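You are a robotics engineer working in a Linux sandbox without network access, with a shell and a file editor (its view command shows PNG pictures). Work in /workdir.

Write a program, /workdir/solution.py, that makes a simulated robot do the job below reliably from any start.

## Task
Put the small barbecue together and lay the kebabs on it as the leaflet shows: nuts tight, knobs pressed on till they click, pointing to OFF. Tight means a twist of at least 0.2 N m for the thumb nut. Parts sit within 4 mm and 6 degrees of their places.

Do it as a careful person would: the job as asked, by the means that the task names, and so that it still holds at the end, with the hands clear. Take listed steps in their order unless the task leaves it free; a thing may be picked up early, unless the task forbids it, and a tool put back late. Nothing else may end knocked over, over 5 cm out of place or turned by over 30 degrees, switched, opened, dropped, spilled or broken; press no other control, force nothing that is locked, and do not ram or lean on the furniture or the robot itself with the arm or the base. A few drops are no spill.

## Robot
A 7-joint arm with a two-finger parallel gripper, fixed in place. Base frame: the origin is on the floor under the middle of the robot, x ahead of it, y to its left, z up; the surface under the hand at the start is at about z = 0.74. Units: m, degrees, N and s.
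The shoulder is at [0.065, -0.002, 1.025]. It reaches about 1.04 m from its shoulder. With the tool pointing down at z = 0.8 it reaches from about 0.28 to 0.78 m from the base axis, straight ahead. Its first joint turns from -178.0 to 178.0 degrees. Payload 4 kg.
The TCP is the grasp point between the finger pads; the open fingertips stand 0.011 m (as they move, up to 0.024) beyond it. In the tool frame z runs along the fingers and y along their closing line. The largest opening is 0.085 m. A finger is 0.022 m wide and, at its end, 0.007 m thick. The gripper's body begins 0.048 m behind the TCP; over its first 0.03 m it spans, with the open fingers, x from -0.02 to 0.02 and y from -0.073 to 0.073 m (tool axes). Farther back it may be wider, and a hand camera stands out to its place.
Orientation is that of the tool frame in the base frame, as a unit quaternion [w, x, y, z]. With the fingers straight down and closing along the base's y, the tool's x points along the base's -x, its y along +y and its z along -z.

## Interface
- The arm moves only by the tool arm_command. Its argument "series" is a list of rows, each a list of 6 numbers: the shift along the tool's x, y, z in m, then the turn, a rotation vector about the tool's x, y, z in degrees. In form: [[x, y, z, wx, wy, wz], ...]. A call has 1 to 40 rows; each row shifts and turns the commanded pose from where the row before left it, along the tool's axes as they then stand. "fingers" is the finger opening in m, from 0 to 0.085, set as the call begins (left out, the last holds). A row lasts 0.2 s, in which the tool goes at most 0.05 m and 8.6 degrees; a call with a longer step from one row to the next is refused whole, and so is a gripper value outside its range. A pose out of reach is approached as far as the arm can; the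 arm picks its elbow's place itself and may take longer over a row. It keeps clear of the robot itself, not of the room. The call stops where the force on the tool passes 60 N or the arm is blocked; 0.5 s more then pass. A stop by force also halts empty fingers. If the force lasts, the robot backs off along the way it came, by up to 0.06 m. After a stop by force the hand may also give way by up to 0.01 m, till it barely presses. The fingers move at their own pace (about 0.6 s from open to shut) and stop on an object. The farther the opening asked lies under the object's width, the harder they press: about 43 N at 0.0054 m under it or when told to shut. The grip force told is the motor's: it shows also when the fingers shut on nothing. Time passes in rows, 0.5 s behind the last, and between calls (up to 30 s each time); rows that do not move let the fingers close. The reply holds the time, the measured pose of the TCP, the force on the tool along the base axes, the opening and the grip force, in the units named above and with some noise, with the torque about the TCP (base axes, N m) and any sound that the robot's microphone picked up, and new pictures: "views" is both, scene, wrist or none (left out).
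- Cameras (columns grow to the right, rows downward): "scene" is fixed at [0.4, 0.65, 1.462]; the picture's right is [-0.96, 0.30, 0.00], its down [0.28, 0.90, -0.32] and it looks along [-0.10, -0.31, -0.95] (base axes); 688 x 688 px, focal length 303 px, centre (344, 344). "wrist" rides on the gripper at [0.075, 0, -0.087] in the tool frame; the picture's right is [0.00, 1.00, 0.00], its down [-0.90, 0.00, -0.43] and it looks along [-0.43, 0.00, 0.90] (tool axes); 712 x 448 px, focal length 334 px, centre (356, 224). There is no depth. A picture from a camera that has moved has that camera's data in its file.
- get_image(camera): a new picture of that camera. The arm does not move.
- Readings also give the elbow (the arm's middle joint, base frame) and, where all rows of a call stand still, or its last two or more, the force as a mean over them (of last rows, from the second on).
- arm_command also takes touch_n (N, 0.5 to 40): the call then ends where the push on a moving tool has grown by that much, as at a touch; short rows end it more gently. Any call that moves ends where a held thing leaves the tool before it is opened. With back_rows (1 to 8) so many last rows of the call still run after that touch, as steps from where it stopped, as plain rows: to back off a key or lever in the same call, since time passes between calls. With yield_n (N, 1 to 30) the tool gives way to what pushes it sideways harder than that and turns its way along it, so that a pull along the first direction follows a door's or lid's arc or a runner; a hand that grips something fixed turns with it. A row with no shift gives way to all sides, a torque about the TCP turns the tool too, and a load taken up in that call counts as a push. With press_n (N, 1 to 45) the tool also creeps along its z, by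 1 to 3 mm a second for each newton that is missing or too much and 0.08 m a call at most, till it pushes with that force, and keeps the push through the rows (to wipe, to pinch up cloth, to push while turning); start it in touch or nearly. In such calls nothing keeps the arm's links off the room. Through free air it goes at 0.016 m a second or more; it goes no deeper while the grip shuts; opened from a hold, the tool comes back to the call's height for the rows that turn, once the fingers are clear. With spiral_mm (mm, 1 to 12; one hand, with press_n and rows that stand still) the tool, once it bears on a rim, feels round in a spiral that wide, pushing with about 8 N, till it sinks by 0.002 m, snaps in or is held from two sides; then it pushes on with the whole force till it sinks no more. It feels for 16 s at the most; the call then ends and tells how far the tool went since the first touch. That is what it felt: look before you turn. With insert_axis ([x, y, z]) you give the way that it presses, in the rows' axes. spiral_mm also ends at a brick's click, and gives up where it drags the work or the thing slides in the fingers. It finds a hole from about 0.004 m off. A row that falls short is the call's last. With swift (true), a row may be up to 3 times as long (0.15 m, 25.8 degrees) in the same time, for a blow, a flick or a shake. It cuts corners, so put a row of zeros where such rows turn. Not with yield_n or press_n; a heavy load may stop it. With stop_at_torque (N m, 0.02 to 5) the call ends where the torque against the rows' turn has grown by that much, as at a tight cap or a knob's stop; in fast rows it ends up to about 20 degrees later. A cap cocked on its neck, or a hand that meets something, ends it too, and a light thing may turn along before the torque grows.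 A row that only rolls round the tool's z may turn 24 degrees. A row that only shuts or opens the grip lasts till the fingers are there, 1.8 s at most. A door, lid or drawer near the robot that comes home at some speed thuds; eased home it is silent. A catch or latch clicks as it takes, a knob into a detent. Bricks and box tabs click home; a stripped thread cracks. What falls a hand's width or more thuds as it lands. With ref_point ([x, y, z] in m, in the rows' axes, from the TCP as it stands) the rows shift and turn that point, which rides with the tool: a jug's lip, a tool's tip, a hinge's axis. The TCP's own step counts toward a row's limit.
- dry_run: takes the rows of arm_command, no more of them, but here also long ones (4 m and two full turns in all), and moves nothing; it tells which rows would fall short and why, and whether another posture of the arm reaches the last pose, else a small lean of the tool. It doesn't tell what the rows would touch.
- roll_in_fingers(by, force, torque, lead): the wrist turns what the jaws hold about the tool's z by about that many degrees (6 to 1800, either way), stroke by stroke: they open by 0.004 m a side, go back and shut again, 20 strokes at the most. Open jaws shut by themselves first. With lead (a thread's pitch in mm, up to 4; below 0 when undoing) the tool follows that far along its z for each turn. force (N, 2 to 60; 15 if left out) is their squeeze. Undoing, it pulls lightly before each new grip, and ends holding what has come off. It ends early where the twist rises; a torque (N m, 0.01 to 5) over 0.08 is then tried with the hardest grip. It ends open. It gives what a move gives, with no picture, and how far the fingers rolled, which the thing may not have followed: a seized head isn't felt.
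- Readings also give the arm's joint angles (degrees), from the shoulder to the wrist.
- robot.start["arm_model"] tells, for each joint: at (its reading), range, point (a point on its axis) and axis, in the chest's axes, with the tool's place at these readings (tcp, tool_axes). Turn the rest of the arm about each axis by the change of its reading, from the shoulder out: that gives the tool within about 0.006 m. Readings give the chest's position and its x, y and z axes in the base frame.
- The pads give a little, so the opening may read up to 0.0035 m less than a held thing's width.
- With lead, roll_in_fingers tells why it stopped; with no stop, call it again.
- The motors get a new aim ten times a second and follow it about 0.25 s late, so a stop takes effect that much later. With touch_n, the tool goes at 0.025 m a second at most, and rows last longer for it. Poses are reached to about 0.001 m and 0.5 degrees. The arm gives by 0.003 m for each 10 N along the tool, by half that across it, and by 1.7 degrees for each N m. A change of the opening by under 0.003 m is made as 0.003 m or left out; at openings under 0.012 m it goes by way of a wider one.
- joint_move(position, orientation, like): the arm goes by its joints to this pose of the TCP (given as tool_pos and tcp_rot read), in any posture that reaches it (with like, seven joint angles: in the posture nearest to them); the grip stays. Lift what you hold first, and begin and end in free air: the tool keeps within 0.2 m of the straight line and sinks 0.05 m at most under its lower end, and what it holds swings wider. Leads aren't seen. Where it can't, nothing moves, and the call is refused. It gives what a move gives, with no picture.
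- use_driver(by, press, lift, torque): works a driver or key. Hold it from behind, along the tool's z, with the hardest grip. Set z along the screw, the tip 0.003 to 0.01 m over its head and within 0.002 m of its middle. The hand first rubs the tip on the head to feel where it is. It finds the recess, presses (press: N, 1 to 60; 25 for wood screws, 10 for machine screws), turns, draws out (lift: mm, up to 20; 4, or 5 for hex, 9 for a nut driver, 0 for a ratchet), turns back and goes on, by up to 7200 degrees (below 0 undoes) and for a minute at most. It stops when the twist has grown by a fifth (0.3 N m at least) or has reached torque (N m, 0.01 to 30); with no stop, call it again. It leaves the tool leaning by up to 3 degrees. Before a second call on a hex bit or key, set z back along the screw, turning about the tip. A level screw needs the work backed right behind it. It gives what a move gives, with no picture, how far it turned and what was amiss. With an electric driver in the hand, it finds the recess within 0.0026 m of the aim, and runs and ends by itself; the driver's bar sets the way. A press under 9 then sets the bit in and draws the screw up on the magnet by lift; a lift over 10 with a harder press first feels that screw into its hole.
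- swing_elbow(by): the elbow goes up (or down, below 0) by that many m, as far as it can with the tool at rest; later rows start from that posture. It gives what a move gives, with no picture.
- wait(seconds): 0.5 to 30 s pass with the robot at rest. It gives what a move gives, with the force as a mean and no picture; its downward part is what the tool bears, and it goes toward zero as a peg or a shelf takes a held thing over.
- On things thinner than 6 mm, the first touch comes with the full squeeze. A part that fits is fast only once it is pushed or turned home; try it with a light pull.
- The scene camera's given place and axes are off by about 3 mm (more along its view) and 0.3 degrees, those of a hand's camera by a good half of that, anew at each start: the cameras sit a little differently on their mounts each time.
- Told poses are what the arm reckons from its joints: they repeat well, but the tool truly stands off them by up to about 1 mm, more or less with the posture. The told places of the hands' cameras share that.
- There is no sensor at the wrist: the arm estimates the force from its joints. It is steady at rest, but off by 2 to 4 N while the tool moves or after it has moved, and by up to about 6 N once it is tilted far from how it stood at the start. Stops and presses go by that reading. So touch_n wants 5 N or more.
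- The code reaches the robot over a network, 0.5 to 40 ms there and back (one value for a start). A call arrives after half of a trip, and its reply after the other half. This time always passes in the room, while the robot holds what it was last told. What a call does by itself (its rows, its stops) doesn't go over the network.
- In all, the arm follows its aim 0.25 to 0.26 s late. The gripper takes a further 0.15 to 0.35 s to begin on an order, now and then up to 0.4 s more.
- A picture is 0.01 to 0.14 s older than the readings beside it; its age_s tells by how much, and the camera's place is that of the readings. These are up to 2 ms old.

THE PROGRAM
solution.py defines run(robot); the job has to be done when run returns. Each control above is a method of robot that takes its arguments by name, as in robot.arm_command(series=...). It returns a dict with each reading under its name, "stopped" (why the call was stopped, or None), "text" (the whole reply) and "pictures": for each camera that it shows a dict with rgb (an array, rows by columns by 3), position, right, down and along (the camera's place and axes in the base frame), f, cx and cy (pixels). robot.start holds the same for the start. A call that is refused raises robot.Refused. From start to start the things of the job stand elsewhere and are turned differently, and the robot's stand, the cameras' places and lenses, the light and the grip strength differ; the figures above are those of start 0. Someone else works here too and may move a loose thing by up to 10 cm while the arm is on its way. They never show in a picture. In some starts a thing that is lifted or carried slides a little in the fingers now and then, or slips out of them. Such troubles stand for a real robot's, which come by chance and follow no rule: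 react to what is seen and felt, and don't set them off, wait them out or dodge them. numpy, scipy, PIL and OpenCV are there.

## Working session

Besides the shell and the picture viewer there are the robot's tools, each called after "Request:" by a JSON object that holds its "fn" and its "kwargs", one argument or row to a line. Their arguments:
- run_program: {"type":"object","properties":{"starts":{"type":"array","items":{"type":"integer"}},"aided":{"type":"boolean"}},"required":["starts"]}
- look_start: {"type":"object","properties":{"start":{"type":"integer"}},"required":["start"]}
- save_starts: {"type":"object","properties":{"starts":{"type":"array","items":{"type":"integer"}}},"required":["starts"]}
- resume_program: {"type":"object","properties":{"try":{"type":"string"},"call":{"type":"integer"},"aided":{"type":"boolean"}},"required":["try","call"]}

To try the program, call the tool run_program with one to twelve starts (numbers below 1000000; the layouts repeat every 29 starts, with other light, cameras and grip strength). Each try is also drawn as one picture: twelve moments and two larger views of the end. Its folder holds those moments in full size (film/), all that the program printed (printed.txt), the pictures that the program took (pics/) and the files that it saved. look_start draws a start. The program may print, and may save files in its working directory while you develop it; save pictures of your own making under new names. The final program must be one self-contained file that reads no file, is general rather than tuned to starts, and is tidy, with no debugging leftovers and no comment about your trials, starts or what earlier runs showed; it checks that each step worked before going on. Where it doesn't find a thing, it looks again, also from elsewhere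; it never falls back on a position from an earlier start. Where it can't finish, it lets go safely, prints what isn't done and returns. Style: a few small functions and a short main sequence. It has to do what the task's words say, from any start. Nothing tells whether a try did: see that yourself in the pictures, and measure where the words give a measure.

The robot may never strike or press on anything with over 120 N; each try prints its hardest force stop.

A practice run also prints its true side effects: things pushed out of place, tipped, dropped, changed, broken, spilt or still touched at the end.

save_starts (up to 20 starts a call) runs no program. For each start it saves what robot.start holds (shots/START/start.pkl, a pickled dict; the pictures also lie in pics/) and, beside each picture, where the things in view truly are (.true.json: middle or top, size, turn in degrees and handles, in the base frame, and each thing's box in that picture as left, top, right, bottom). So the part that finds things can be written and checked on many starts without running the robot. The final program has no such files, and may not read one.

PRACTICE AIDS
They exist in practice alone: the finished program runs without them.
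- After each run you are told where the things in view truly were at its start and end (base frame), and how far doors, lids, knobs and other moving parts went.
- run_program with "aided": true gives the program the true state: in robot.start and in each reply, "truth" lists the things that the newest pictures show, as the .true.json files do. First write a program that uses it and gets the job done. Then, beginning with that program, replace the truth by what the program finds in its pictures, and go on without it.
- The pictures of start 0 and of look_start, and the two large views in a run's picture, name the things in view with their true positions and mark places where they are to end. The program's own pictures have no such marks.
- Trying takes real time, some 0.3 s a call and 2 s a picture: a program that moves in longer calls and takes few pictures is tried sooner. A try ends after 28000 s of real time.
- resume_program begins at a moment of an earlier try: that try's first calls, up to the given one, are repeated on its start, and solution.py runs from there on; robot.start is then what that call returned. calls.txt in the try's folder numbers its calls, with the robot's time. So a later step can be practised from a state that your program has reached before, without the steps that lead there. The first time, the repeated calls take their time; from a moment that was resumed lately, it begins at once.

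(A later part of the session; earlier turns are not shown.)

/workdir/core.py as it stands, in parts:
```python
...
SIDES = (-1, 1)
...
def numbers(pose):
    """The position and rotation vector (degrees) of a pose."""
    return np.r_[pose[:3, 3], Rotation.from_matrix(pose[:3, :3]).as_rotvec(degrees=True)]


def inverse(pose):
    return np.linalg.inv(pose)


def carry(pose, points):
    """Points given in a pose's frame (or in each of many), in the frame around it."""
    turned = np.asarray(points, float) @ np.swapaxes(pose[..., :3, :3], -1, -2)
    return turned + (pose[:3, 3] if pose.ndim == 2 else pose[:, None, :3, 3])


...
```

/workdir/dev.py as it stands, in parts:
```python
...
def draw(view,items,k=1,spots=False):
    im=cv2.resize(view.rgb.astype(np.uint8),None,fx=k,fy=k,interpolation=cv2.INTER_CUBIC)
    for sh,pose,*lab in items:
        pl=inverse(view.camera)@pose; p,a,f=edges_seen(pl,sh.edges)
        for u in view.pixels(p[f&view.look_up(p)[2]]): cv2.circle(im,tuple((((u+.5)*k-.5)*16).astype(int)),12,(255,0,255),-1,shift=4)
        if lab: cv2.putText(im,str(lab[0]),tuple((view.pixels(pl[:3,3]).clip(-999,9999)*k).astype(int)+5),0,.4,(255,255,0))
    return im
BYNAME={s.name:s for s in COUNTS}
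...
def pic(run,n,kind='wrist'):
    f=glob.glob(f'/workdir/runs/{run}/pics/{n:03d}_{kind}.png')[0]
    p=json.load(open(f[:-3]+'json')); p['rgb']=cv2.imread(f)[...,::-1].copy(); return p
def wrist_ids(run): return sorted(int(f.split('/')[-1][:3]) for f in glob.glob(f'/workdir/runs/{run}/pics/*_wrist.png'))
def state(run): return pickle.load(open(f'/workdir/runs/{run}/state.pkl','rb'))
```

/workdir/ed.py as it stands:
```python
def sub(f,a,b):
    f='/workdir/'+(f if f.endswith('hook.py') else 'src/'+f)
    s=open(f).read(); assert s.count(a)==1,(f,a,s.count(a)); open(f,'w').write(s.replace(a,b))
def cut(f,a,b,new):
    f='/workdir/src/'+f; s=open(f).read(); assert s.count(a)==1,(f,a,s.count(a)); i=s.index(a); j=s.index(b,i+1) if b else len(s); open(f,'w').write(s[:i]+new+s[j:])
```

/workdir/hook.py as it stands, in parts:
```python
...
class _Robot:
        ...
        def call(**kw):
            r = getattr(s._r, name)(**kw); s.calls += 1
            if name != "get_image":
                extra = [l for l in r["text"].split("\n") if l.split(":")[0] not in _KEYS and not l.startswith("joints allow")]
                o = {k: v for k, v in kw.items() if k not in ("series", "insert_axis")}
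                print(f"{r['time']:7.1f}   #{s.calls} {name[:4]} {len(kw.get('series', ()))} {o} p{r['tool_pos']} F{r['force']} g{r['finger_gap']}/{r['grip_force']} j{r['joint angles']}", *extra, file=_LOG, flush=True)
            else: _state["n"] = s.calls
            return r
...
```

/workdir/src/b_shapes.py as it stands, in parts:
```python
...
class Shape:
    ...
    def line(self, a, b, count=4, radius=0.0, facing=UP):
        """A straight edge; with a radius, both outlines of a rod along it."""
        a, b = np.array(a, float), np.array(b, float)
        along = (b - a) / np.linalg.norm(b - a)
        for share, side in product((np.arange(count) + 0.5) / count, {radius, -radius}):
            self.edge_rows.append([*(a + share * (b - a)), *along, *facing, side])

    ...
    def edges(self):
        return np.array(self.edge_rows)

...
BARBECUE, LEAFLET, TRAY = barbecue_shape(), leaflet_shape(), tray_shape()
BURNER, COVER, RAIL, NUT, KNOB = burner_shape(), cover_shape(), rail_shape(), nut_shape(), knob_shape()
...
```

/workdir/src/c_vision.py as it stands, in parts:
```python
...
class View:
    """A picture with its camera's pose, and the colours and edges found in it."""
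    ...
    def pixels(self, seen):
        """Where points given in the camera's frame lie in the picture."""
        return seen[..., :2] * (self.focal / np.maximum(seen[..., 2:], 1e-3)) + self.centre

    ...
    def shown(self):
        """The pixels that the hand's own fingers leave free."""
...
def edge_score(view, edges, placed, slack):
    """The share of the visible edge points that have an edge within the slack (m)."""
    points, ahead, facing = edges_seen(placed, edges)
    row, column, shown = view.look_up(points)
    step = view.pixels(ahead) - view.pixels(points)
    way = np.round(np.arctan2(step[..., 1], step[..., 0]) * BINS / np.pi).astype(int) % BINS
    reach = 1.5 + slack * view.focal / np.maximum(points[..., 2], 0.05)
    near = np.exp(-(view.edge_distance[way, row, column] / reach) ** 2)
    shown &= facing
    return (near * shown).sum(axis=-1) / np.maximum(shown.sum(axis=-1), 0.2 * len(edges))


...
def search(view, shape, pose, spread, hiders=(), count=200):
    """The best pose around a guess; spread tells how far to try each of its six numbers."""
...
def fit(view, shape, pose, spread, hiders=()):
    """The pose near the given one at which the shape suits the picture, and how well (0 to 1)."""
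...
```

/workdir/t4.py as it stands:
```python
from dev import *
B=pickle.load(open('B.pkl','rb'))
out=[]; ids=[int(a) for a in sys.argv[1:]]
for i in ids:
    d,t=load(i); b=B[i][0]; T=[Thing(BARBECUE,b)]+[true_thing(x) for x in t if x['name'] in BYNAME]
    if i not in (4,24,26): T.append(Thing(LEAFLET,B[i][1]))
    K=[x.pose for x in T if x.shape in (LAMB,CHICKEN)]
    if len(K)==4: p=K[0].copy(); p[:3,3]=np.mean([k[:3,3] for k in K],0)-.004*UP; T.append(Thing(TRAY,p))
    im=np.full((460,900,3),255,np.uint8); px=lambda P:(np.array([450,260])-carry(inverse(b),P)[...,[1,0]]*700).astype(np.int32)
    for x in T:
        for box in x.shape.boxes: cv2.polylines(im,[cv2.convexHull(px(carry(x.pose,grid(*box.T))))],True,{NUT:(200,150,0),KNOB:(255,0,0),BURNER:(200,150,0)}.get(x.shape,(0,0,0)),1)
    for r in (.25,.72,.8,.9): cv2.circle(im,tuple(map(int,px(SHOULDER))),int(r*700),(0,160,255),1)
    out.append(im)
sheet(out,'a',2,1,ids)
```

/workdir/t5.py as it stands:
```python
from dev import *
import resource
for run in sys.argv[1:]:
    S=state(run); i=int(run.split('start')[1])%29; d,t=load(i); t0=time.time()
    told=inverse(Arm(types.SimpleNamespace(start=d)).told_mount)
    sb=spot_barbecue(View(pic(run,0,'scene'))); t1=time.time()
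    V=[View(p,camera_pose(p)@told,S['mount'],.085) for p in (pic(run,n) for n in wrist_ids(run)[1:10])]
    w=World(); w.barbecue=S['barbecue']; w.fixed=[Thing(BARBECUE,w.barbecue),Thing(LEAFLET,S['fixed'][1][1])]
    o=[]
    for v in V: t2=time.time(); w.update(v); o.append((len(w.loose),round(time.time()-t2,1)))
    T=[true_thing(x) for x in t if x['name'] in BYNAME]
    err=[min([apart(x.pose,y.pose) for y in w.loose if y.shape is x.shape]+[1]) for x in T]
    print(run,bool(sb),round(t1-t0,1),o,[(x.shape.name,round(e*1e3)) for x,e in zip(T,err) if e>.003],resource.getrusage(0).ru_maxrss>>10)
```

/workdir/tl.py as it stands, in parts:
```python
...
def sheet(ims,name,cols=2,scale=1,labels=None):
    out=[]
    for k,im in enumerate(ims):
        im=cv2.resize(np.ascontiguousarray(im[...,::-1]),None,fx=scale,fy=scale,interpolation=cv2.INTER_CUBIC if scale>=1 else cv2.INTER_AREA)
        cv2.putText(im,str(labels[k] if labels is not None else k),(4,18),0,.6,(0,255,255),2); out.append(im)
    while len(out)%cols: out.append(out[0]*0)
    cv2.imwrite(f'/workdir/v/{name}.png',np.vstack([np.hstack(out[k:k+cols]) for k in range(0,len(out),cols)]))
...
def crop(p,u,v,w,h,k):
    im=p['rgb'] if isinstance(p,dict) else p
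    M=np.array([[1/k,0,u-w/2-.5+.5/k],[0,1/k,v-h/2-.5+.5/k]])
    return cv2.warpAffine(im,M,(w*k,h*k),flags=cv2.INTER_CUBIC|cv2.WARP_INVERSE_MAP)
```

```bash
cd /workdir; cat > lg.py <<'E'
import sys,re
run=sys.argv[1]; a,b=float(sys.argv[2]),float(sys.argv[3]); keep=sys.argv[4] if len(sys.argv)>4 else '.'
for l in open(f'/workdir/runs/{run}/log.txt'):
    try: t=float(l.split()[0])
    except: continue
    if a<=t<=b and re.search(keep,l):
        l=re.sub(r' j\[.*?\]','',l) if 'J' not in keep else l
        l=re.sub(r'stops so far: \d+ ?','',l).replace('the commanded pose is now the measured one','')
        print(re.sub(r' +',' ',l.replace(', ',',').strip())[:230])
E
python3 lg.py 013_start1 0 2000 ' do |SETB|left|set_down|mount'; python3 lg.py 013_start10 0 2000 ' do |SETB|left \[|set_down|mount' | head -60
```

```text
55.6 mount [-0.8,-1.3,2.3,-0.2,0.2,-0.1] bbq [455.2,299.7,738.9,0.0,0.0,35.3] [1,2,2,2,2,2,2,4]
55.6 do left burner tube
55.6 pick left burner tube
55.6 find left burner tube
70.9 find left burner tube
83.8 line_up left burner tube
98.9 left [1.5,-0.6,0.9,-0.1,-0.0,0.0]
105.0 confirm left burner tube
105.0 do right burner tube
131.9 left [2.1,0.4,1.0,-0.2,-0.1,-0.0]
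137.9 do left flame cover
137.9 pick left flame cover
137.9 find left flame cover
142.2 find left flame cover
154.7 line_up left flame cover
165.6 left [0.5,0.3,-1.2,0.0,0.2,-0.1]
171.3 confirm left flame cover
171.3 do right flame cover
197.8 left [1.2,0.2,-0.7,-0.2,0.2,0.1]
203.6 do back skewer rail
232.4 left [-0.2,0.2,0.5,-0.1,0.4,-0.0]
239.0 do front skewer rail
278.3 left [-0.0,0.2,0.6,-0.1,0.3,0.3]
284.9 do back left thumb nut
284.9 pick back left thumb nut
284.9 find back left thumb nut
290.4 find back left thumb nut
303.2 line_up back left thumb nut
310.2 left [-0.5,0.9,1.1,0.4,0.1,-0.2]
505.5 confirm back left thumb nut
505.5 do back right thumb nut
530.5 left [0.1,-0.9,0.2,-0.0,-0.0,-0.0]
727.7 do front left thumb nut
727.7 pick front left thumb nut
727.7 find front left thumb nut
730.2 find front left thumb nut
744.3 line_up front left thumb nut
754.6 left [1.4,0.6,1.2,0.3,-0.4,0.0]
943.0 confirm front left thumb nut
943.0 do front right thumb nut
978.3 left [-0.1,0.6,1.3,-0.2,0.0,0.0]
1167.2 do left gas knob
1167.2 pick left gas knob
1167.2 find left gas knob
1171.3 find left gas knob
1184.5 line_up left gas knob
1197.3 left [-0.3,-0.1,-0.3,-0.2,0.2,0.4]
1207.5 confirm left gas knob
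1207.5 do right gas knob
1222.1 set_down right gas knob
1266.7 left [-0.5,0.2,0.3,-0.3,0.0,-0.3]
1273.1 SETBACK in click_on the knob does not click
1285.8 left [-1.4,-0.1,-0.1,-0.5,-0.1,-0.2]
1292.2 SETBACK in click_on the knob does not click
1305.8 left [-1.3,0.5,-0.3,-0.4,-0.2,-0.0]
1312.2 SETBACK in click_on the knob does not click
1326.5 left [-1.4,0.1,-0.5,0.0,-0.2,0.1]
1332.9 SETBACK in click_on the knob does not click
1345.7 left [-1.4,-0.3,-0.6,-0.2,0.3,0.0]
1352.1 SETBACK in click_on the knob does not click
1358.8 left [-0.8,-0.0,-0.4,0.1,0.1,-0.1]
1365.1 SETBACK in click_on the knob does not click
1371.9 left [-0.6,0.3,-0.3,-0.0,0.3,-0.1]
1378.3 SETBACK in click_on the knob does not click
1391.2 left [-1.8,-0.1,-0.6,0.3,-0.2,-0.1]
1397.5 SETBACK in click_on the knob does not click
1398.9 SETBACK in do the right gas knob could not be fitted
47.1 mount [0.8,-1.1,1.6,0.0,-0.1,-0.1] bbq [560.2,-98.5,738.5,0.0,0.0,-14.7] [1,2,2,2,2,2,2,4]
47.1 do left burner tube
79.6 left [0.3,-0.4,1.2,0.1,-0.0,-0.3]
86.1 do right burner tube
112.5 left [1.6,-0.7,0.9,0.3,0.2,0.0]
119.5 do left flame cover
145.8 left [0.3,0.4,-0.5,-0.5,-0.2,-0.3]
151.9 do right flame cover
177.5 left [0.3,-0.3,-0.4,-0.4,-0.4,-0.2]
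183.3 do back skewer rail
214.7 left [-0.3,0.4,0.5,0.2,-0.3,-0.2]
221.0 do front skewer rail
266.7 SETBACK in insert it does not go into its seat
289.4 SETBACK in insert it does not go into its seat
312.0 SETBACK in insert it does not go into its seat
334.5 SETBACK in insert it does not go into its seat
345.6 left [0.7,-0.3,3.7,-0.2,-1.7,-0.2]
351.7 do back left thumb nut
380.1 left [1.0,-0.9,0.4,0.0,-0.6,-0.2]
569.0 do back right thumb nut
603.9 left [0.9,-0.9,1.3,0.3,0.2,-0.0]
801.8 do front left thumb nut
843.5 SETBACK in insert it does not go into its seat
866.6 SETBACK in insert it does not go into its seat
893.0 SETBACK in insert it does not go into its seat
900.7 left [-0.8,0.6,-0.6,0.2,-0.0,-0.4]
1088.4 do front right thumb nut
1111.4 left [0.2,-0.2,0.9,-0.1,-0.1,-0.1]
1298.5 do left gas knob
1333.1 left [-0.6,-0.1,-0.0,-0.2,0.2,-0.2]
1339.5 SETBACK in click_on the knob does not click
1346.1 left [-0.4,-0.2,-0.0,-0.1,0.4,-0.4]
1352.4 SETBACK in click_on the knob does not click
1374.0 left [-1.5,0.4,-0.7,-0.0,0.7,0.9]
1380.3 SETBACK in click_on the knob does not click
1397.5 left [-0.1,-0.2,0.1,0.8,-0.3,0.5]
1403.9 SETBACK in click_on the knob does not click
1410.7 left [-1.4,-0.0,-0.2,-0.0,0.2,-0.3]
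1417.0 SETBACK in click_on the knob does not click
1425.0 left [-1.3,-0.1,-0.5,0.2,0.2,-0.0]
1431.4 SETBACK in click_on the knob does not click
1446.5 left [-2.1,-0.5,-0.4,0.2,-0.0,0.1]
1452.8 SETBACK in click_on the knob does not click
1459.6 left [-1.4,0.3,-0.5,0.0,0.6,-0.3]
1466.0 SETBACK in click_on the knob does not click
1467.1 SETBACK in do the left gas knob could not be fitted
```

```bash
cd /workdir && python3 lg.py 013_start1 1190 1208; echo; python3 lg.py 013_start1 1262 1293 '#|left'; echo; python3 lg.py 013_start10 1330 1353 '#|left'; echo; python3 lg.py 013_start10 236 268; python3 lg.py 013_start10 340 352
```

```text
1190.8 #307 arm_ 27 {} p[0.307,0.2716,0.9064] F[-1.0,-2.2,-0.8] g0.0316/45.8
1191.9 #308 arm_ 3 {} p[0.3069,0.271,0.8571] F[-0.2,-1.6,-0.4] g0.0316/46.1
1191.9 inspect
1191.9 fit 309 gas knob [-0.5,-0.1,-0.4,0.1,0.2,-0.4] 0.94
1191.9 fit 309 gas knob [-1.0,-0.1,-0.6,0.3,2.7,-1.0] 0.95
1191.9 fit 309 barbecue [-0.5,0.0,0.1,0.0,0.0,0.2] 0.9
1193.2 #310 arm_ 3 {} p[0.3075,0.2714,0.8284] F[-1.8,-1.4,-1.4] g0.0316/46.1
1193.2 inspect
1193.2 fit 311 gas knob [-0.1,-0.1,-0.5,0.1,0.1,-0.1] 0.85
1193.2 fit 311 gas knob [-0.5,-0.1,-0.8,0.4,0.9,-0.8] 0.84
1193.2 fit 311 barbecue [0.6,-0.1,0.3,0.0,0.0,-0.1] 0.85
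1194.3 #312 arm_ 2 {} p[0.3088,0.2718,0.8287] F[-0.2,0.3,0.6] g0.0316/46.2
1194.3 inspect
1194.3 fit 313 gas knob [-0.2,-0.0,-0.3,0.1,0.1,-0.2] 0.84
1194.3 fit 313 gas knob [-0.5,0.0,-0.5,0.5,1.0,-0.6] 0.84
1194.3 fit 313 barbecue [-0.2,-0.0,-0.1,0.0,0.0,0.1] 0.86
1195.4 #314 arm_ 2 {} p[0.3077,0.2719,0.8298] F[0.4,-0.8,-0.5] g0.0316/45.5
1195.4 inspect
1195.4 fit 315 gas knob [-0.1,0.0,-0.1,0.0,0.1,0.0] 0.86
1195.4 fit 315 gas knob [-0.2,0.1,-0.1,0.4,0.8,-0.4] 0.87
1195.4 fit 315 barbecue [0.4,-0.2,0.3,0.0,0.0,-0.0] 0.83
1195.4 insert
1197.3 #316 arm_ 6 {'touch_n': 8} p[0.3077,0.2715,0.8112] F[-1.3,-0.5,3.5] g0.0316/46.2
1197.3 left [-0.3,-0.1,-0.3,-0.2,0.2,0.4]
1197.3 click_on
1199.4 #317 arm_ 8 {'press_n': 12} p[0.3077,0.2715,0.811] F[-2.3,-2.1,12.4] g0.0316/46.0
1201.5 #318 arm_ 8 {'press_n': 18} p[0.3076,0.2713,0.8099] F[-3.5,-4.2,17.3] g0.0316/45.7 heard: snap
1203.7 #319 arm_ 5 {'fingers': 0.046} p[0.3076,0.2713,0.81] F[-1.2,-1.2,0.2] g0.0465/0.1
1205.6 #320 arm_ 7 {} p[0.3077,0.2712,0.883] F[-0.9,-0.3,-0.2] g0.0465/0.0
1207.5 #321 arm_ 5 {'fingers': 0.085} p[0.3077,0.2712,0.883] F[-1.1,-0.4,-0.1] g0.0851/0.1
1207.5 confirm left gas knob
1207.5 fit 322 barbecue [-0.2,0.0,-0.1,0.0,0.0,0.1] 0.9
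1207.5 fit 322 gas knob [-0.0,-0.0,-2.0,-0.1,0.6,0.8] 0.97
1207.5 do right gas knob
1207.5 pick right gas knob
1207.5 find right gas knob
1207.5 found [342.7,109.9,740.0,0.0,0.0,-70.3] grasp [-0.0,0.0,27.6,-0.0,-0.0,90.0]

1262.5 #357 arm_ 3 {} p[0.3792,0.1693,0.8284] F[-0.2,-1.0,-0.1] g0.0319/45.8
1263.6 #359 arm_ 2 {} p[0.3811,0.1712,0.83] F[-0.5,-0.8,0.6] g0.0319/45.3
1264.7 #361 arm_ 2 {} p[0.3802,0.1706,0.8297] F[-0.5,-1.5,-0.1] g0.0319/45.1
1266.7 #363 arm_ 6 {'touch_n': 8} p[0.3799,0.1707,0.8121] F[-1.4,-1.6,-0.5] g0.0319/45.9 stopped in row 6: the force on the tool changed by as much as was asked; the commanded pose now lies on the row's line,as far along as the to
1266.7 left [-0.5,0.2,0.3,-0.3,0.0,-0.3]
1268.8 #364 arm_ 8 {'press_n': 12} p[0.3799,0.1706,0.8118] F[-4.1,-3.1,11.9] g0.0319/45.6
1271.0 #365 arm_ 8 {'press_n': 18} p[0.38,0.1705,0.8118] F[-4.9,-3.7,16.7] g0.0319/46.2
1273.1 #366 arm_ 8 {'press_n': 24} p[0.38,0.1705,0.8117] F[-6.2,-4.4,24.0] g0.0319/45.3
1274.2 #367 arm_ 3 {} p[0.3796,0.1704,0.8317] F[-0.6,-1.6,-1.1] g0.0319/45.0
1275.5 #368 arm_ 4 {} p[0.38,0.1707,0.8719] F[-0.9,-1.0,-1.3] g0.0319/45.5
1276.5 #369 arm_ 2 {} p[0.3797,0.1692,0.8573] F[0.0,-2.2,-1.0] g0.0319/45.4
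1277.8 #371 arm_ 3 {} p[0.3784,0.1705,0.8287] F[-1.1,-0.9,0.3] g0.0319/45.4
1278.9 #373 arm_ 2 {} p[0.3809,0.171,0.8299] F[-0.9,-1.6,-1.1] g0.0319/45.9
1280.5 #375 arm_ 6 {'touch_n': 8} p[0.3812,0.171,0.8212] F[-1.2,-1.7,0.6] g0.0319/45.8 stopped in row 5: the force on the tool changed by as much as was asked; the commanded pose now lies on the row's line,as far along as the tool
1285.8 #376 arm_ 5 {'press_n': 8,'spiral_mm': 3} p[0.379,0.1699,0.8117] F[-0.5,-1.7,1.4] g0.0319/45.9 the tool went since the first touch: [-0.0025,-0.0008,-0.0093] stopped in row 5: it sank and bears again,or is held from two sid
1285.8 left [-1.4,-0.1,-0.1,-0.5,-0.1,-0.2]
1287.9 #377 arm_ 8 {'press_n': 12} p[0.3795,0.1702,0.8114] F[-3.0,-2.7,12.1] g0.0319/46.0
1290.0 #378 arm_ 8 {'press_n': 18} p[0.3796,0.1704,0.8116] F[-3.9,-3.0,17.1] g0.0319/45.7
1292.2 #379 arm_ 8 {'press_n': 24} p[0.3796,0.1704,0.8115] F[-5.3,-4.0,24.1] g0.0319/45.7

1330.3 #361 arm_ 2 {} p[0.4446,-0.0048,0.8304] F[-0.3,-0.3,0.7] g0.0319/42.3
1331.4 #363 arm_ 2 {} p[0.4447,-0.0036,0.8304] F[-0.2,-0.7,1.0] g0.0319/42.8
1333.1 #364 arm_ 6 {'touch_n': 8} p[0.4441,-0.0038,0.8124] F[-0.4,-0.3,2.4] g0.0319/42.4
1333.1 left [-0.6,-0.1,-0.0,-0.2,0.2,-0.2]
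1335.2 #365 arm_ 8 {'press_n': 12} p[0.4441,-0.0037,0.8122] F[-4.0,-0.5,11.5] g0.0319/43.2
1337.3 #366 arm_ 8 {'press_n': 18} p[0.4441,-0.0037,0.8122] F[-5.1,-0.4,16.1] g0.0319/42.5
1339.5 #367 arm_ 8 {'press_n': 24} p[0.4441,-0.0037,0.8121] F[-6.6,-0.5,23.0] g0.0319/42.7
1339.5 recover left gas knob
1340.6 #368 arm_ 3 {} p[0.4447,-0.0039,0.8329] F[-0.8,-1.4,-0.8] g0.0319/42.2
1340.6 line_up left gas knob
1341.9 #369 arm_ 4 {} p[0.4448,-0.0041,0.8732] F[-1.6,-0.6,0.4] g0.0319/42.7
1342.8 #370 arm_ 2 {} p[0.4456,-0.003,0.8577] F[-0.5,-1.1,0.6] g0.0319/43.2
1344.2 #372 arm_ 3 {} p[0.4448,-0.0036,0.8303] F[1.1,-0.5,1.3] g0.0319/42.7
1346.1 #374 arm_ 6 {'touch_n': 8} p[0.444,-0.0041,0.8124] F[0.4,-0.7,1.8] g0.0319/43.2
1346.1 left [-0.4,-0.2,-0.0,-0.1,0.4,-0.4]
1348.2 #375 arm_ 8 {'press_n': 12} p[0.4441,-0.0039,0.8123] F[-1.9,-0.3,12.3] g0.0319/42.8
1350.3 #376 arm_ 8 {'press_n': 18} p[0.4441,-0.0039,0.8123] F[-3.1,-0.5,17.0] g0.0319/42.3
1352.4 #377 arm_ 8 {'press_n': 24} p[0.4441,-0.0039,0.8122] F[-4.8,-0.5,24.0] g0.0319/42.7
1352.4 recover left gas knob

237.0 #141 arm_ 5 {'fingers': 0.0} p[0.6987,0.4064,0.7738] F[-0.8,0.4,3.1] g0.004/39.9
238.5 #142 arm_ 5 {} p[0.6987,0.4062,0.7934] F[-1.6,0.2,-2.3] g0.004/39.4
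238.5 inspect
238.5 fit 143 skewer rail [-1.2,-0.4,-0.4,-0.1,0.1,-0.2] 0.87
238.5 fit 143 skewer rail [-1.1,-0.4,-0.6,-0.2,0.1,-0.2] 0.87
238.5 line_up front skewer rail
246.4 #144 arm_ 35 {} p[0.4688,-0.0758,0.914] F[-0.6,0.5,-2.4] g0.004/39.8
246.4 inspect
246.4 fit 145 skewer rail [0.1,-0.1,-0.2,-0.1,0.2,0.0] 0.76
246.4 fit 145 skewer rail [-10.5,-0.3,-4.2,-0.3,-1.0,0.1] 0.88
246.4 fit 145 barbecue [0.1,-0.3,-0.2,0.0,0.0,-0.0] 0.93
247.7 #146 arm_ 3 {} p[0.4721,-0.0657,0.8885] F[-0.6,-1.6,-1.8] g0.004/40.2
247.7 inspect
247.7 fit 147 skewer rail [-0.0,0.0,-0.0,0.1,-0.1,-0.0] 0.89
247.7 fit 147 skewer rail [-0.0,0.0,-0.2,0.1,-0.3,-0.0] 0.89
247.7 fit 147 barbecue [0.1,0.1,-0.2,0.0,0.0,-0.0] 0.92
247.7 insert
249.6 #148 arm_ 8 {'touch_n': 8} p[0.4726,-0.066,0.8755] F[-2.6,0.1,-1.2] g0.004/39.7 stopped in row 6: the force on the tool changed by as much as was asked; the commanded pose now lies on the row's line,as far along as the tool 
266.7 #149 arm_ 5 {'press_n': 8,'spiral_mm': 3} p[0.4747,-0.0669,0.8741] F[-1.1,1.9,5.1] g0.004/39.8 the tool went since the first touch: [0.0021,-0.001,-0.0007]
266.7 SETBACK in insert it does not go into its seat
266.7 recover front skewer rail
267.9 #150 arm_ 3 {} p[0.4749,-0.0677,0.9012] F[0.2,0.6,-2.3] g0.004/40.0
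267.9 line_up front skewer rail
341.1 #178 arm_ 8 {'touch_n': 8} p[0.4738,-0.0585,0.8723] F[0.4,0.8,0.0] g0.004/39.2 stopped in row 6: the force on the tool changed by as much as was asked; the commanded pose now lies on the row's line,as far along as the tool g
345.6 #179 arm_ 5 {'press_n': 8,'spiral_mm': 3} p[0.4743,-0.0592,0.8651] F[-0.2,0.3,-1.8] g0.004/39.5 the tool went since the first touch: [-0.0001,0.0001,-0.007] stopped in row 5: it sank and bears again,or is held from two sides
345.6 left [0.7,-0.3,3.7,-0.2,-1.7,-0.2]
347.5 #180 arm_ 5 {'fingers': 0.022} p[0.4748,-0.0593,0.8651] F[-1.4,-0.7,0.4] g0.022/0.0
349.4 #181 arm_ 7 {} p[0.4757,-0.0589,0.9454] F[-0.5,-0.4,-0.6] g0.022/0.1
351.7 #182 arm_ 5 {'fingers': 0.085} p[0.4757,-0.0589,0.9453] F[-0.6,-0.3,-0.6] g0.0851/0.1
351.7 confirm front skewer rail
351.7 fit 183 barbecue [0.9,-0.2,-0.2,0.0,0.0,-0.0] 0.77
351.7 fit 183 skewer rail [-0.4,-0.6,1.9,-0.1,0.2,-0.0] 0.78
351.7 do back left thumb nut
351.7 pick back left thumb nut
351.7 find back left thumb nut
351.7 found [355.1,-78.3,740.0,0.0,0.0,0.0] grasp [0.0,0.0,28.0,-0.0,0.0,0.0]
```

```bash
cd /workdir && cat > sv.py <<'E'
# show logged fits: sv.py run scale cols call...
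from dev import *
run=sys.argv[1]; k=float(sys.argv[2]); cols=int(sys.argv[3]); S=state(run); ids=wrist_ids(run); out=[];lab=[]
ALL={**BYNAME,'barbecue':BARBECUE,'leaflet':LEAFLET}
def picture_of(run,S,n):
    ids=wrist_ids(run)[1:]; ns=sorted(m for m,v in S['views'].items() if v['tool'] is not None)
    return pic(run,ids[ns.index(n)])
def view_of(run,S,n):
    v=S['views'][n]; return View(picture_of(run,S,n),v['tool'],S['mount'],v['gap'])
for n in map(int,sys.argv[4:]):
    v=view_of(run,S,n); last={}
    for m,name,p,q,sp,g in S['fits']:
        if m==n and q>last.get(name,(0,-1))[1]+.05: last[name]=(p,q)
    out.append(draw(v,[(ALL[a],v.camera@p,round(q,2)) for a,(p,q) in last.items()],k)); lab.append(n)
sheet(out,'a',cols,1,lab)
E
python3 lg.py 013_start10 266 345 'fit.*rail|touch|spiral' | cut -c1-110; ls runs/013_start10/pics | wc -l; python3 sv.py 013_start10 1 2 143 145 147 177 183 183
```

```text
266.7 #149 arm_ 5 {'press_n': 8,'spiral_mm': 3} p[0.4747,-0.0669,0.8741] F[-1.1,1.9,5.1] g0.004/39.8 the tool 
268.8 fit 152 skewer rail [0.2,-0.0,0.4,-0.1,-0.4,-0.0] 0.86
268.8 fit 152 skewer rail [0.4,-0.1,0.2,-0.2,-1.4,-0.0] 0.86
270.1 fit 154 skewer rail [0.0,0.0,0.1,-0.0,-0.3,-0.0] 0.88
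270.1 fit 154 skewer rail [0.2,0.0,-0.2,-0.0,-0.9,-0.0] 0.88
272.0 #155 arm_ 8 {'touch_n': 8} p[0.4727,-0.0647,0.8749] F[-1.1,0.9,-1.2] g0.004/40.4 stopped in row 6: the f
289.4 #156 arm_ 5 {'press_n': 8,'spiral_mm': 3} p[0.4759,-0.0659,0.8736] F[-1.1,2.4,5.1] g0.004/39.6 the tool 
291.6 fit 159 skewer rail [0.2,-0.0,0.3,0.0,-0.5,0.1] 0.87
291.6 fit 159 skewer rail [-0.5,-0.0,2.7,-0.0,0.5,0.0] 0.74
292.9 fit 161 skewer rail [-0.0,0.0,0.2,0.0,-0.4,-0.0] 0.86
292.9 fit 161 skewer rail [-2.1,0.0,0.5,0.0,-0.5,-0.0] 0.74
294.9 #162 arm_ 8 {'touch_n': 8} p[0.4719,-0.0654,0.8738] F[-0.9,0.1,-1.7] g0.004/39.8 stopped in row 6: the f
312.0 #163 arm_ 5 {'press_n': 8,'spiral_mm': 3} p[0.4743,-0.0666,0.873] F[-0.4,3.1,4.4] g0.004/39.6 the tool w
314.3 fit 166 skewer rail [0.2,-0.0,0.3,0.0,-0.4,-0.0] 0.83
314.3 fit 166 skewer rail [0.5,-0.0,0.0,0.0,-1.7,-0.0] 0.83
315.6 fit 168 skewer rail [0.0,0.0,0.1,0.0,-0.4,-0.0] 0.85
315.6 fit 168 skewer rail [0.2,0.1,-0.3,0.0,-1.4,-0.1] 0.85
317.6 #169 arm_ 8 {'touch_n': 8} p[0.4727,-0.0646,0.8735] F[0.6,-0.1,-0.7] g0.004/40.2 stopped in row 6: the f
334.5 #170 arm_ 5 {'press_n': 8,'spiral_mm': 3} p[0.4754,-0.0647,0.8721] F[-0.9,2.7,7.5] g0.004/40.2 the tool 
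336.7 fit 173 skewer rail [-4.5,-0.1,0.3,0.1,-0.6,0.0] 0.68
336.7 fit 173 skewer rail [-4.4,0.0,-1.2,0.0,-2.8,-0.0] 0.79
338.0 fit 175 skewer rail [0.0,0.0,0.1,0.1,-0.0,-0.0] 0.87
338.0 fit 175 skewer rail [0.0,0.1,0.2,0.2,-0.0,-0.0] 0.87
339.2 fit 177 skewer rail [0.0,0.0,-0.1,0.0,0.0,-0.0] 0.85
339.2 fit 177 skewer rail [0.5,0.0,0.4,0.0,0.7,-0.0] 0.85
341.1 #178 arm_ 8 {'touch_n': 8} p[0.4738,-0.0585,0.8723] F[0.4,0.8,0.0] g0.004/39.2 stopped in row 6: the for
260
```

View /workdir/v/a.png

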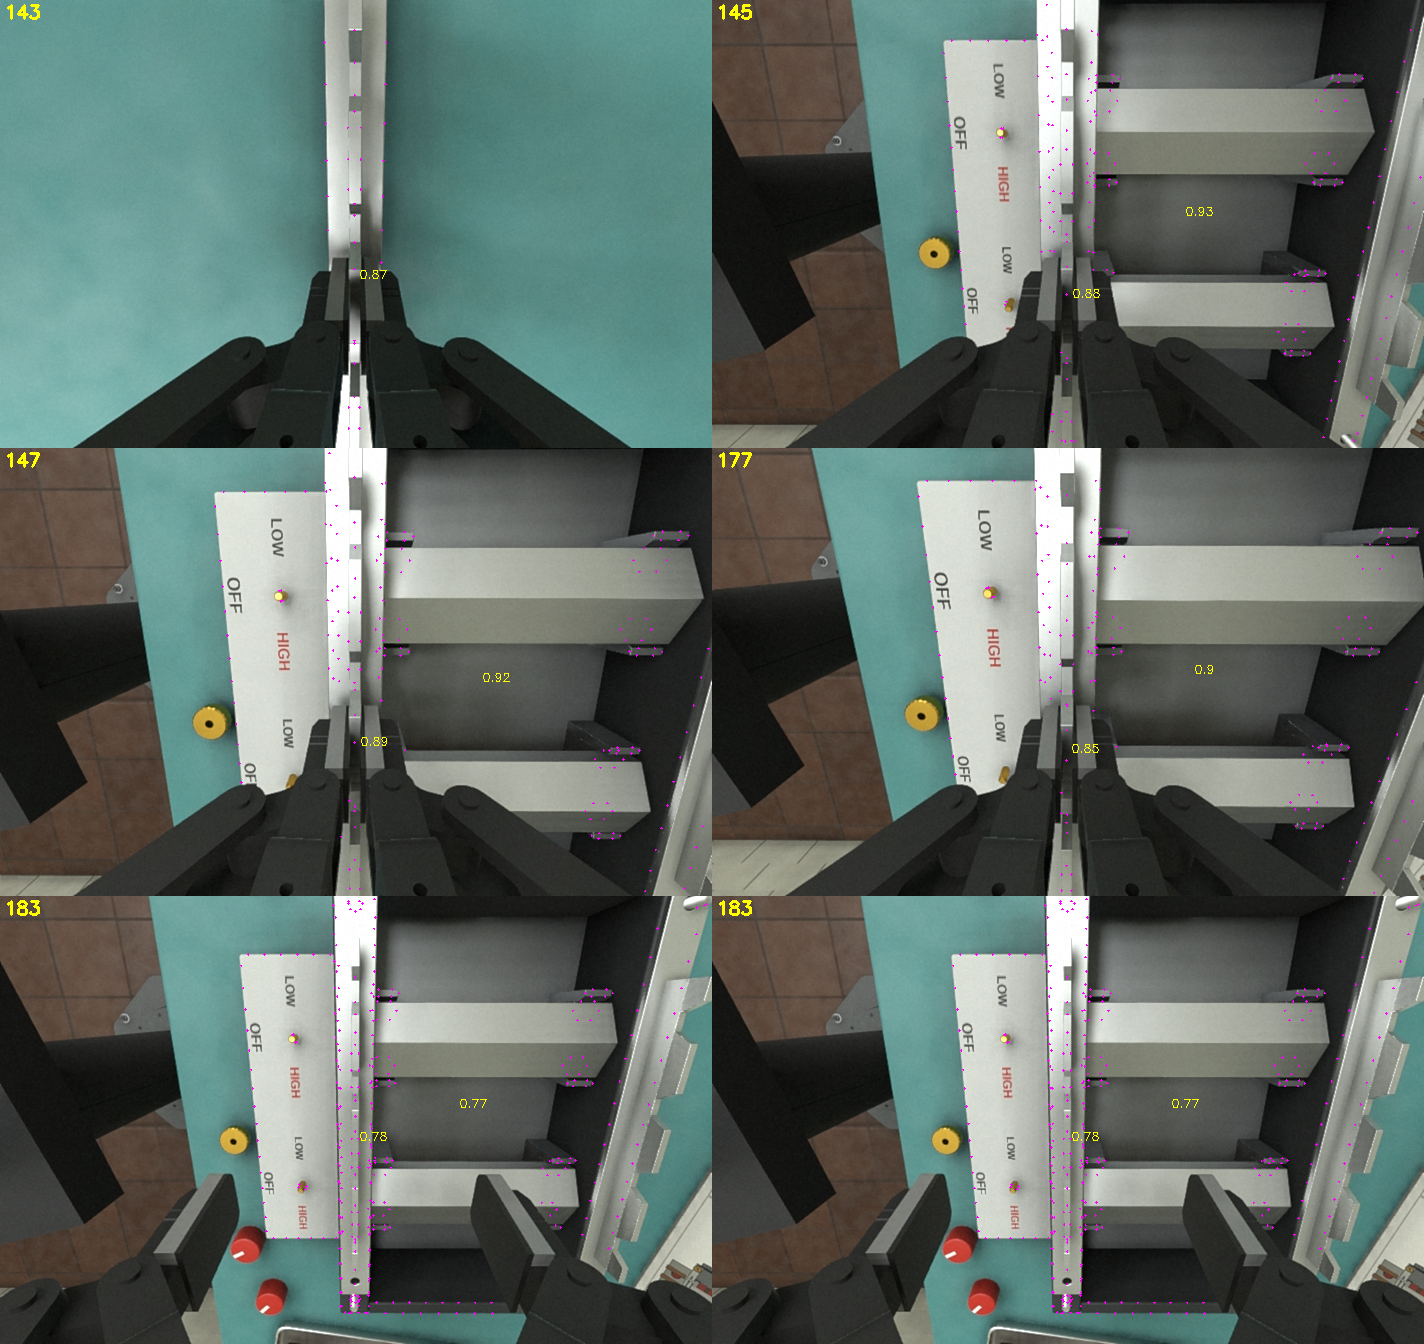

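```bash
cd /workdir && python3 - <<'E'
s=open('sv.py').read()
a=s.index('def picture_of'); b=s.index('for n in map')
open('dev.py','a').write("ALL={**BYNAME,'barbecue':BARBECUE,'leaflet':LEAFLET}\n"+s[a:b]+'''def fits_of(S,n,name): return [(p,q,sp,g) for m,a,p,q,sp,g in S['fits'] if m==n and a==name]
''')
open('sv.py','w').write(s[:a]+s[b:])
E
cat > t7.py <<'E'
from dev import *
out=[];lab=[]
for run in ('013_start10','013_start1'):
    S=state(run); N=sorted({m for m,a,p,q,sp,g in S['fits'] if a=='skewer rail' and sp[2]==.0007})
    for n in (N[:5] if run[-1]=='0' else N[:2]+N[-2:]):
        v=view_of(run,S,n); p,q,_,_=fits_of(S,n,'skewer rail')[0]
        im=crop(v.rgb,356,140,76,280,2); im=crop(v.rgb,356,140,52,280,3)
        for x,z in [(x,.03) for x in (.014,.036,.064,.086,.098)]+[(x,.019) for x in (.02,.03,.07,.08)]:
            for sg in SIDES:
                u=v.pixels(carry(p,(sg*x,0,z))); y=int((u[1]+.5)*3); cv2.line(im,(112,y),(126,y),(255,0,0) if z>.02 else (0,0,255),1)
        out.append(im); lab.append(f'{n} {q:.2f}')
sheet(out,'a',9,1,lab)
E
python3 t7.py
```

```text
(no output)
```

View /workdir/v/a.png

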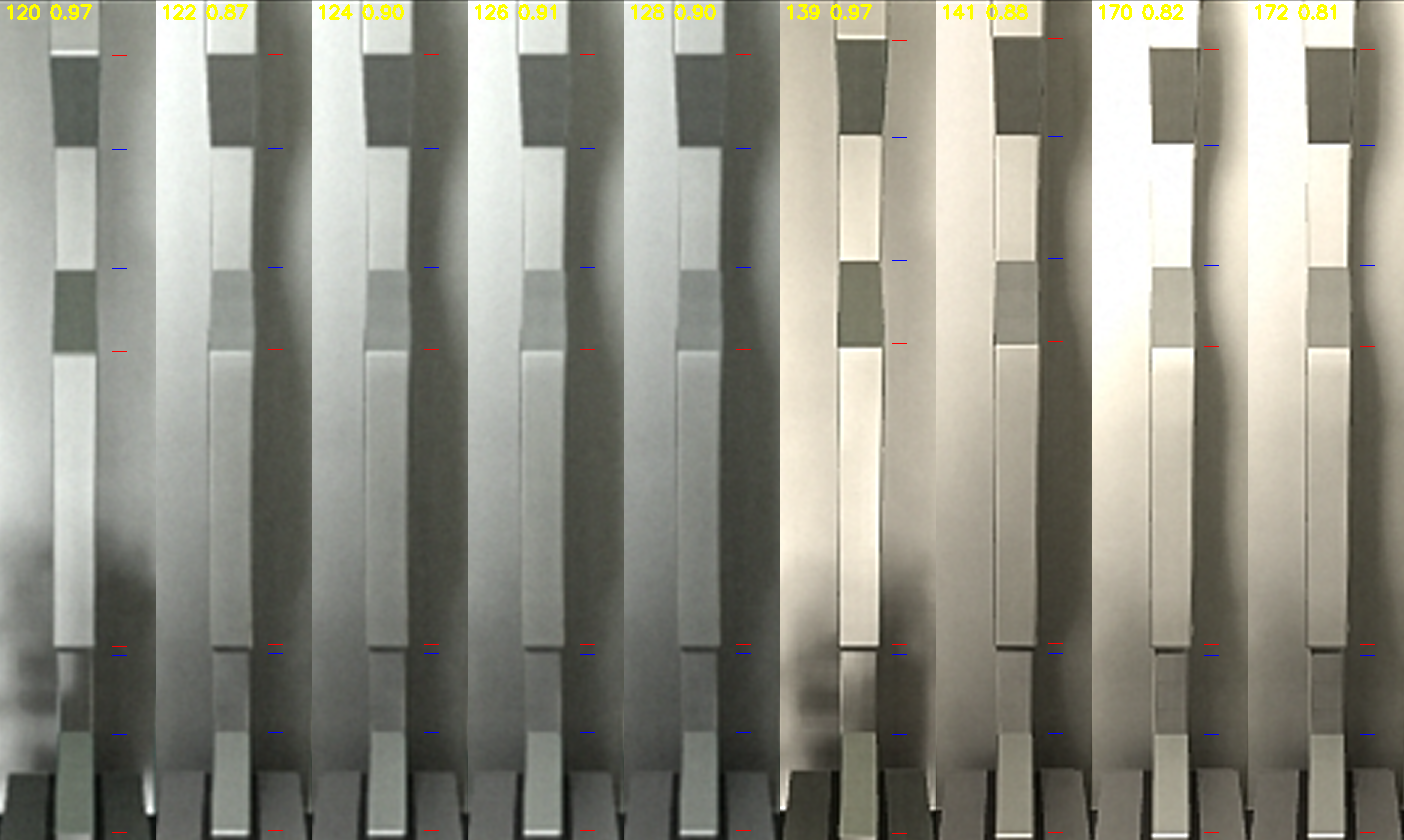

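```bash
cd /workdir && python3 lg.py 013_start10 221 238 'found|fit' | cut -c1-150; cat > t7.py <<'E'
from dev import *
out=[];lab=[]
run='013_start10'; S=state(run)
for n,k in ((143,0),(145,0),(145,1),(147,0),(173,0),(173,1),(177,0)):
        v=view_of(run,S,n); p,q,_,_=fits_of(S,n,'skewer rail')[k]
        im=crop(draw(v,[(RAIL,v.camera@p)],3),356*3,140*3,220,840,1)
        for x,z in [(x,.03) for x in (.014,.036,.064,.086,.098)]+[(x,.019) for x in (.02,.03,.07,.08)]:
            for sg in SIDES:
                u=v.pixels(carry(p,(sg*x,0,z))); y=int((u[1]+.5)*3); cv2.line(im,(142,y),(156,y),(255,0,0) if z>.02 else (0,0,255),1)
        out.append(im); lab.append(f'{n} {q:.2f}')
sheet(out,'a',7,1,lab)
E
python3 t7.py
```

```text
221.0 fit 133 barbecue [0.1,-0.1,-0.2,0.0,0.0,-0.1] 0.76
221.0 fit 133 skewer rail [-0.3,0.3,-0.1,0.1,-0.4,-0.2] 0.97
221.0 found [700.9,405.4,740.0,0.0,0.0,-1.7] grasp [-2.8,0.0,34.2,-0.0,-12.0,-0.0]
228.0 found [700.8,406.5,740.0,0.0,0.0,-1.7] grasp [-2.8,0.0,34.2,-0.0,-12.0,-0.0]
```

View /workdir/v/a.png

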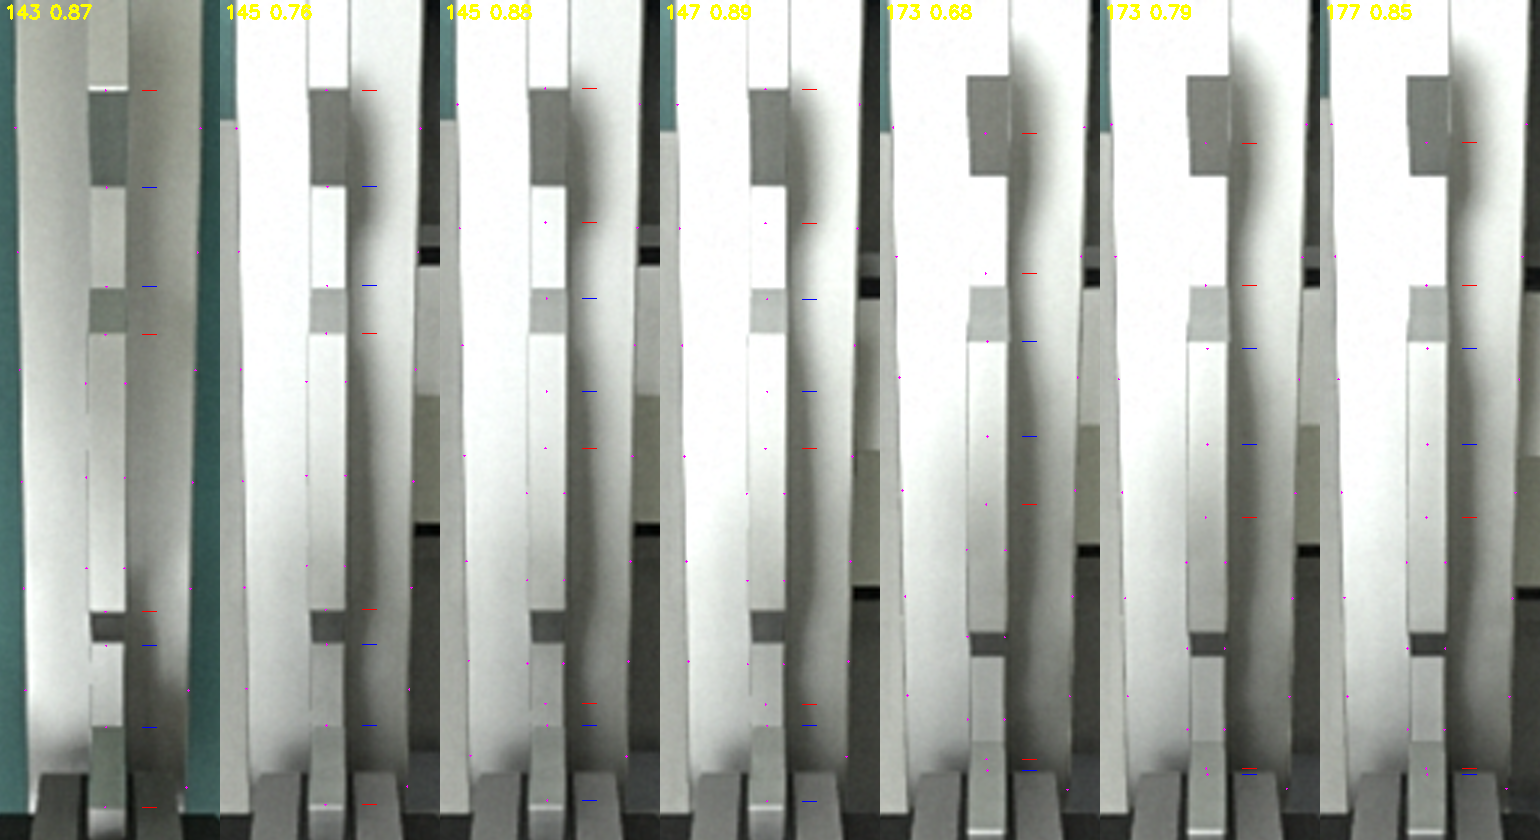

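```bash
cd /workdir && python3 - <<'E'
from ed import *
sub('c_vision.py','''    """The share of the visible edge points that have an edge within the slack (m)."""''','''    """The share of the visible edge points that have an edge within the slack (m).

    Edges along and across the shape count alike, however few there are of one kind.
    """''')
sub('c_vision.py','''    shown &= facing
    return (near * shown).sum(axis=-1) / np.maximum(shown.sum(axis=-1), 0.2 * len(edges))''','''    shown, kinds = shown & facing, np.c_[edges[:, 3] ** 2, 1 - edges[:, 3] ** 2]
    shares = ((near * shown) @ kinds + 0.2) / np.maximum(shown @ kinds + 0.2, 0.1 * kinds.sum(axis=0) + 1)
    return np.sqrt(shares.prod(axis=-1))''')
E
cat > t8.py <<'E'
# re-run the logged fits with the present code: quality statistics per shape and kind of fit
from dev import *
import collections
R=collections.defaultdict(list)
for run in sys.argv[1:]:
    S=state(run); v=None; last=None
    for m,a,p,q,sp,g in S['fits']:
        if a in('barbecue','leaflet') or q<.45 or sp[2]==0: continue
        if m!=last: v=view_of(run,S,m); last=m
        p2,q2=fit(v,ALL[a].alone,v.camera@g,sp); d=numbers(inverse(v.camera@p)@p2)
        R[a,sp[2]].append((q,q2))
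        if a=='skewer rail' and run[-1]=='0' and m in(143,145,147,173,183): print(m,sp[2],round(q,2),round(q2,2),(numbers(inverse(v.camera@g)@p2)*[1e3,1e3,1e3,1,1,1]).round(1))
for k,v in sorted(R.items()): print(k,len(v),np.percentile(v,[0,20,50],axis=0).T.round(2).tolist())
E
python3 t8.py 013_start1 013_start10; python3 t5.py 010_start{11,24,12,14,27}; python3 t4.py 9 12 15 26 24 27
```

```text
143 0.0007 0.87 0.87 [-1.2 -0.4 -0.4 -0.1  0.1 -0.2]
143 0.005 0.87 0.87 [-1.2 -0.4 -0.5 -0.1  0.2 -0.2]
145 0.0007 0.76 0.76 [ 0.1 -0.1 -0.2 -0.1  0.2  0. ]
145 0.005 0.88 0.76 [ 0.  -0.2 -0.2 -0.3  0.4  0.1]
147 0.0007 0.89 0.8 [-0.   0.  -0.   0.1 -0.1 -0. ]
147 0.005 0.89 0.67 [-0.6  0.   2.2  0.1  2.3 -0. ]
173 0.0007 0.68 0.61 [-4.4 -0.1  0.3  0.  -0.6  0. ]
173 0.005 0.79 0.74 [-0.7 -0.  10.   0.3  6.   0.1]
183 0.0015 0.78 0.69 [-0.4 -0.6  1.9 -0.1  0.3 -0. ]
('burner tube', np.float64(0.0007)) 16 [[0.99, 0.99, 1.0], [0.99, 1.0, 1.0]]
('burner tube', np.float64(0.0015)) 4 [[0.99, 0.99, 1.0], [0.99, 0.99, 1.0]]
('burner tube', np.float64(0.005)) 16 [[0.99, 1.0, 1.0], [0.93, 1.0, 1.0]]
('flame cover', np.float64(0.0007)) 14 [[0.81, 0.89, 0.91], [0.81, 0.89, 0.91]]
('flame cover', np.float64(0.0015)) 4 [[0.99, 1.0, 1.0], [0.99, 1.0, 1.0]]
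('flame cover', np.float64(0.005)) 14 [[0.81, 0.89, 0.91], [0.81, 0.89, 0.91]]
('gas knob', np.float64(0.0007)) 60 [[0.69, 0.75, 0.85], [0.7, 0.75, 0.85]]
('gas knob', np.float64(0.0015)) 1 [[0.97, 0.97, 0.97], [0.97, 0.97, 0.97]]
('gas knob', np.float64(0.005)) 60 [[0.71, 0.77, 0.85], [0.71, 0.77, 0.84]]
('skewer rail', np.float64(0.0007)) 26 [[0.68, 0.82, 0.87], [0.61, 0.75, 0.81]]
('skewer rail', np.float64(0.0015)) 4 [[0.78, 0.89, 0.96], [0.69, 0.84, 0.94]]
('skewer rail', np.float64(0.005)) 26 [[0.74, 0.82, 0.87], [0.6, 0.74, 0.82]]
('thumb nut', np.float64(0.0007)) 41 [[0.97, 0.98, 0.99], [0.97, 0.98, 0.99]]
('thumb nut', np.float64(0.0015)) 8 [[0.95, 0.97, 0.99], [0.95, 0.97, 0.99]]
('thumb nut', np.float64(0.005)) 41 [[0.97, 0.98, 0.99], [0.97, 0.98, 0.99]]
010_start11 True 0.5 [(4, 1.0), (8, 1.2), (14, 0.6), (16, 0.4), (16, 0.3), (17, 0.3), (17, 0.2), (17, 0.2), (17, 0.3)] [('burner tube', 3)] 223
010_start24 True 0.5 [(4, 1.3), (9, 1.1), (15, 0.6), (17, 0.4), (17, 0.3), (17, 0.3), (17, 0.2), (17, 0.2), (17, 0.2)] [] 248
010_start12 True 0.5 [(6, 1.5), (9, 0.8), (16, 0.8), (17, 0.3), (17, 0.2), (17, 0.3), (17, 0.2), (17, 0.2), (17, 0.1)] [] 254
010_start14 True 0.6 [(5, 1.3), (9, 1.1), (16, 0.8), (17, 0.3), (17, 0.3), (17, 0.3), (17, 0.2), (17, 0.2), (17, 0.2)] [] 256
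010_start27 True 0.5 [(6, 1.6), (9, 1.2), (16, 0.7), (17, 0.4), (17, 0.2), (17, 0.3), (17, 0.2), (17, 0.2), (17, 0.2)] [('burner tube', 4)] 256
```

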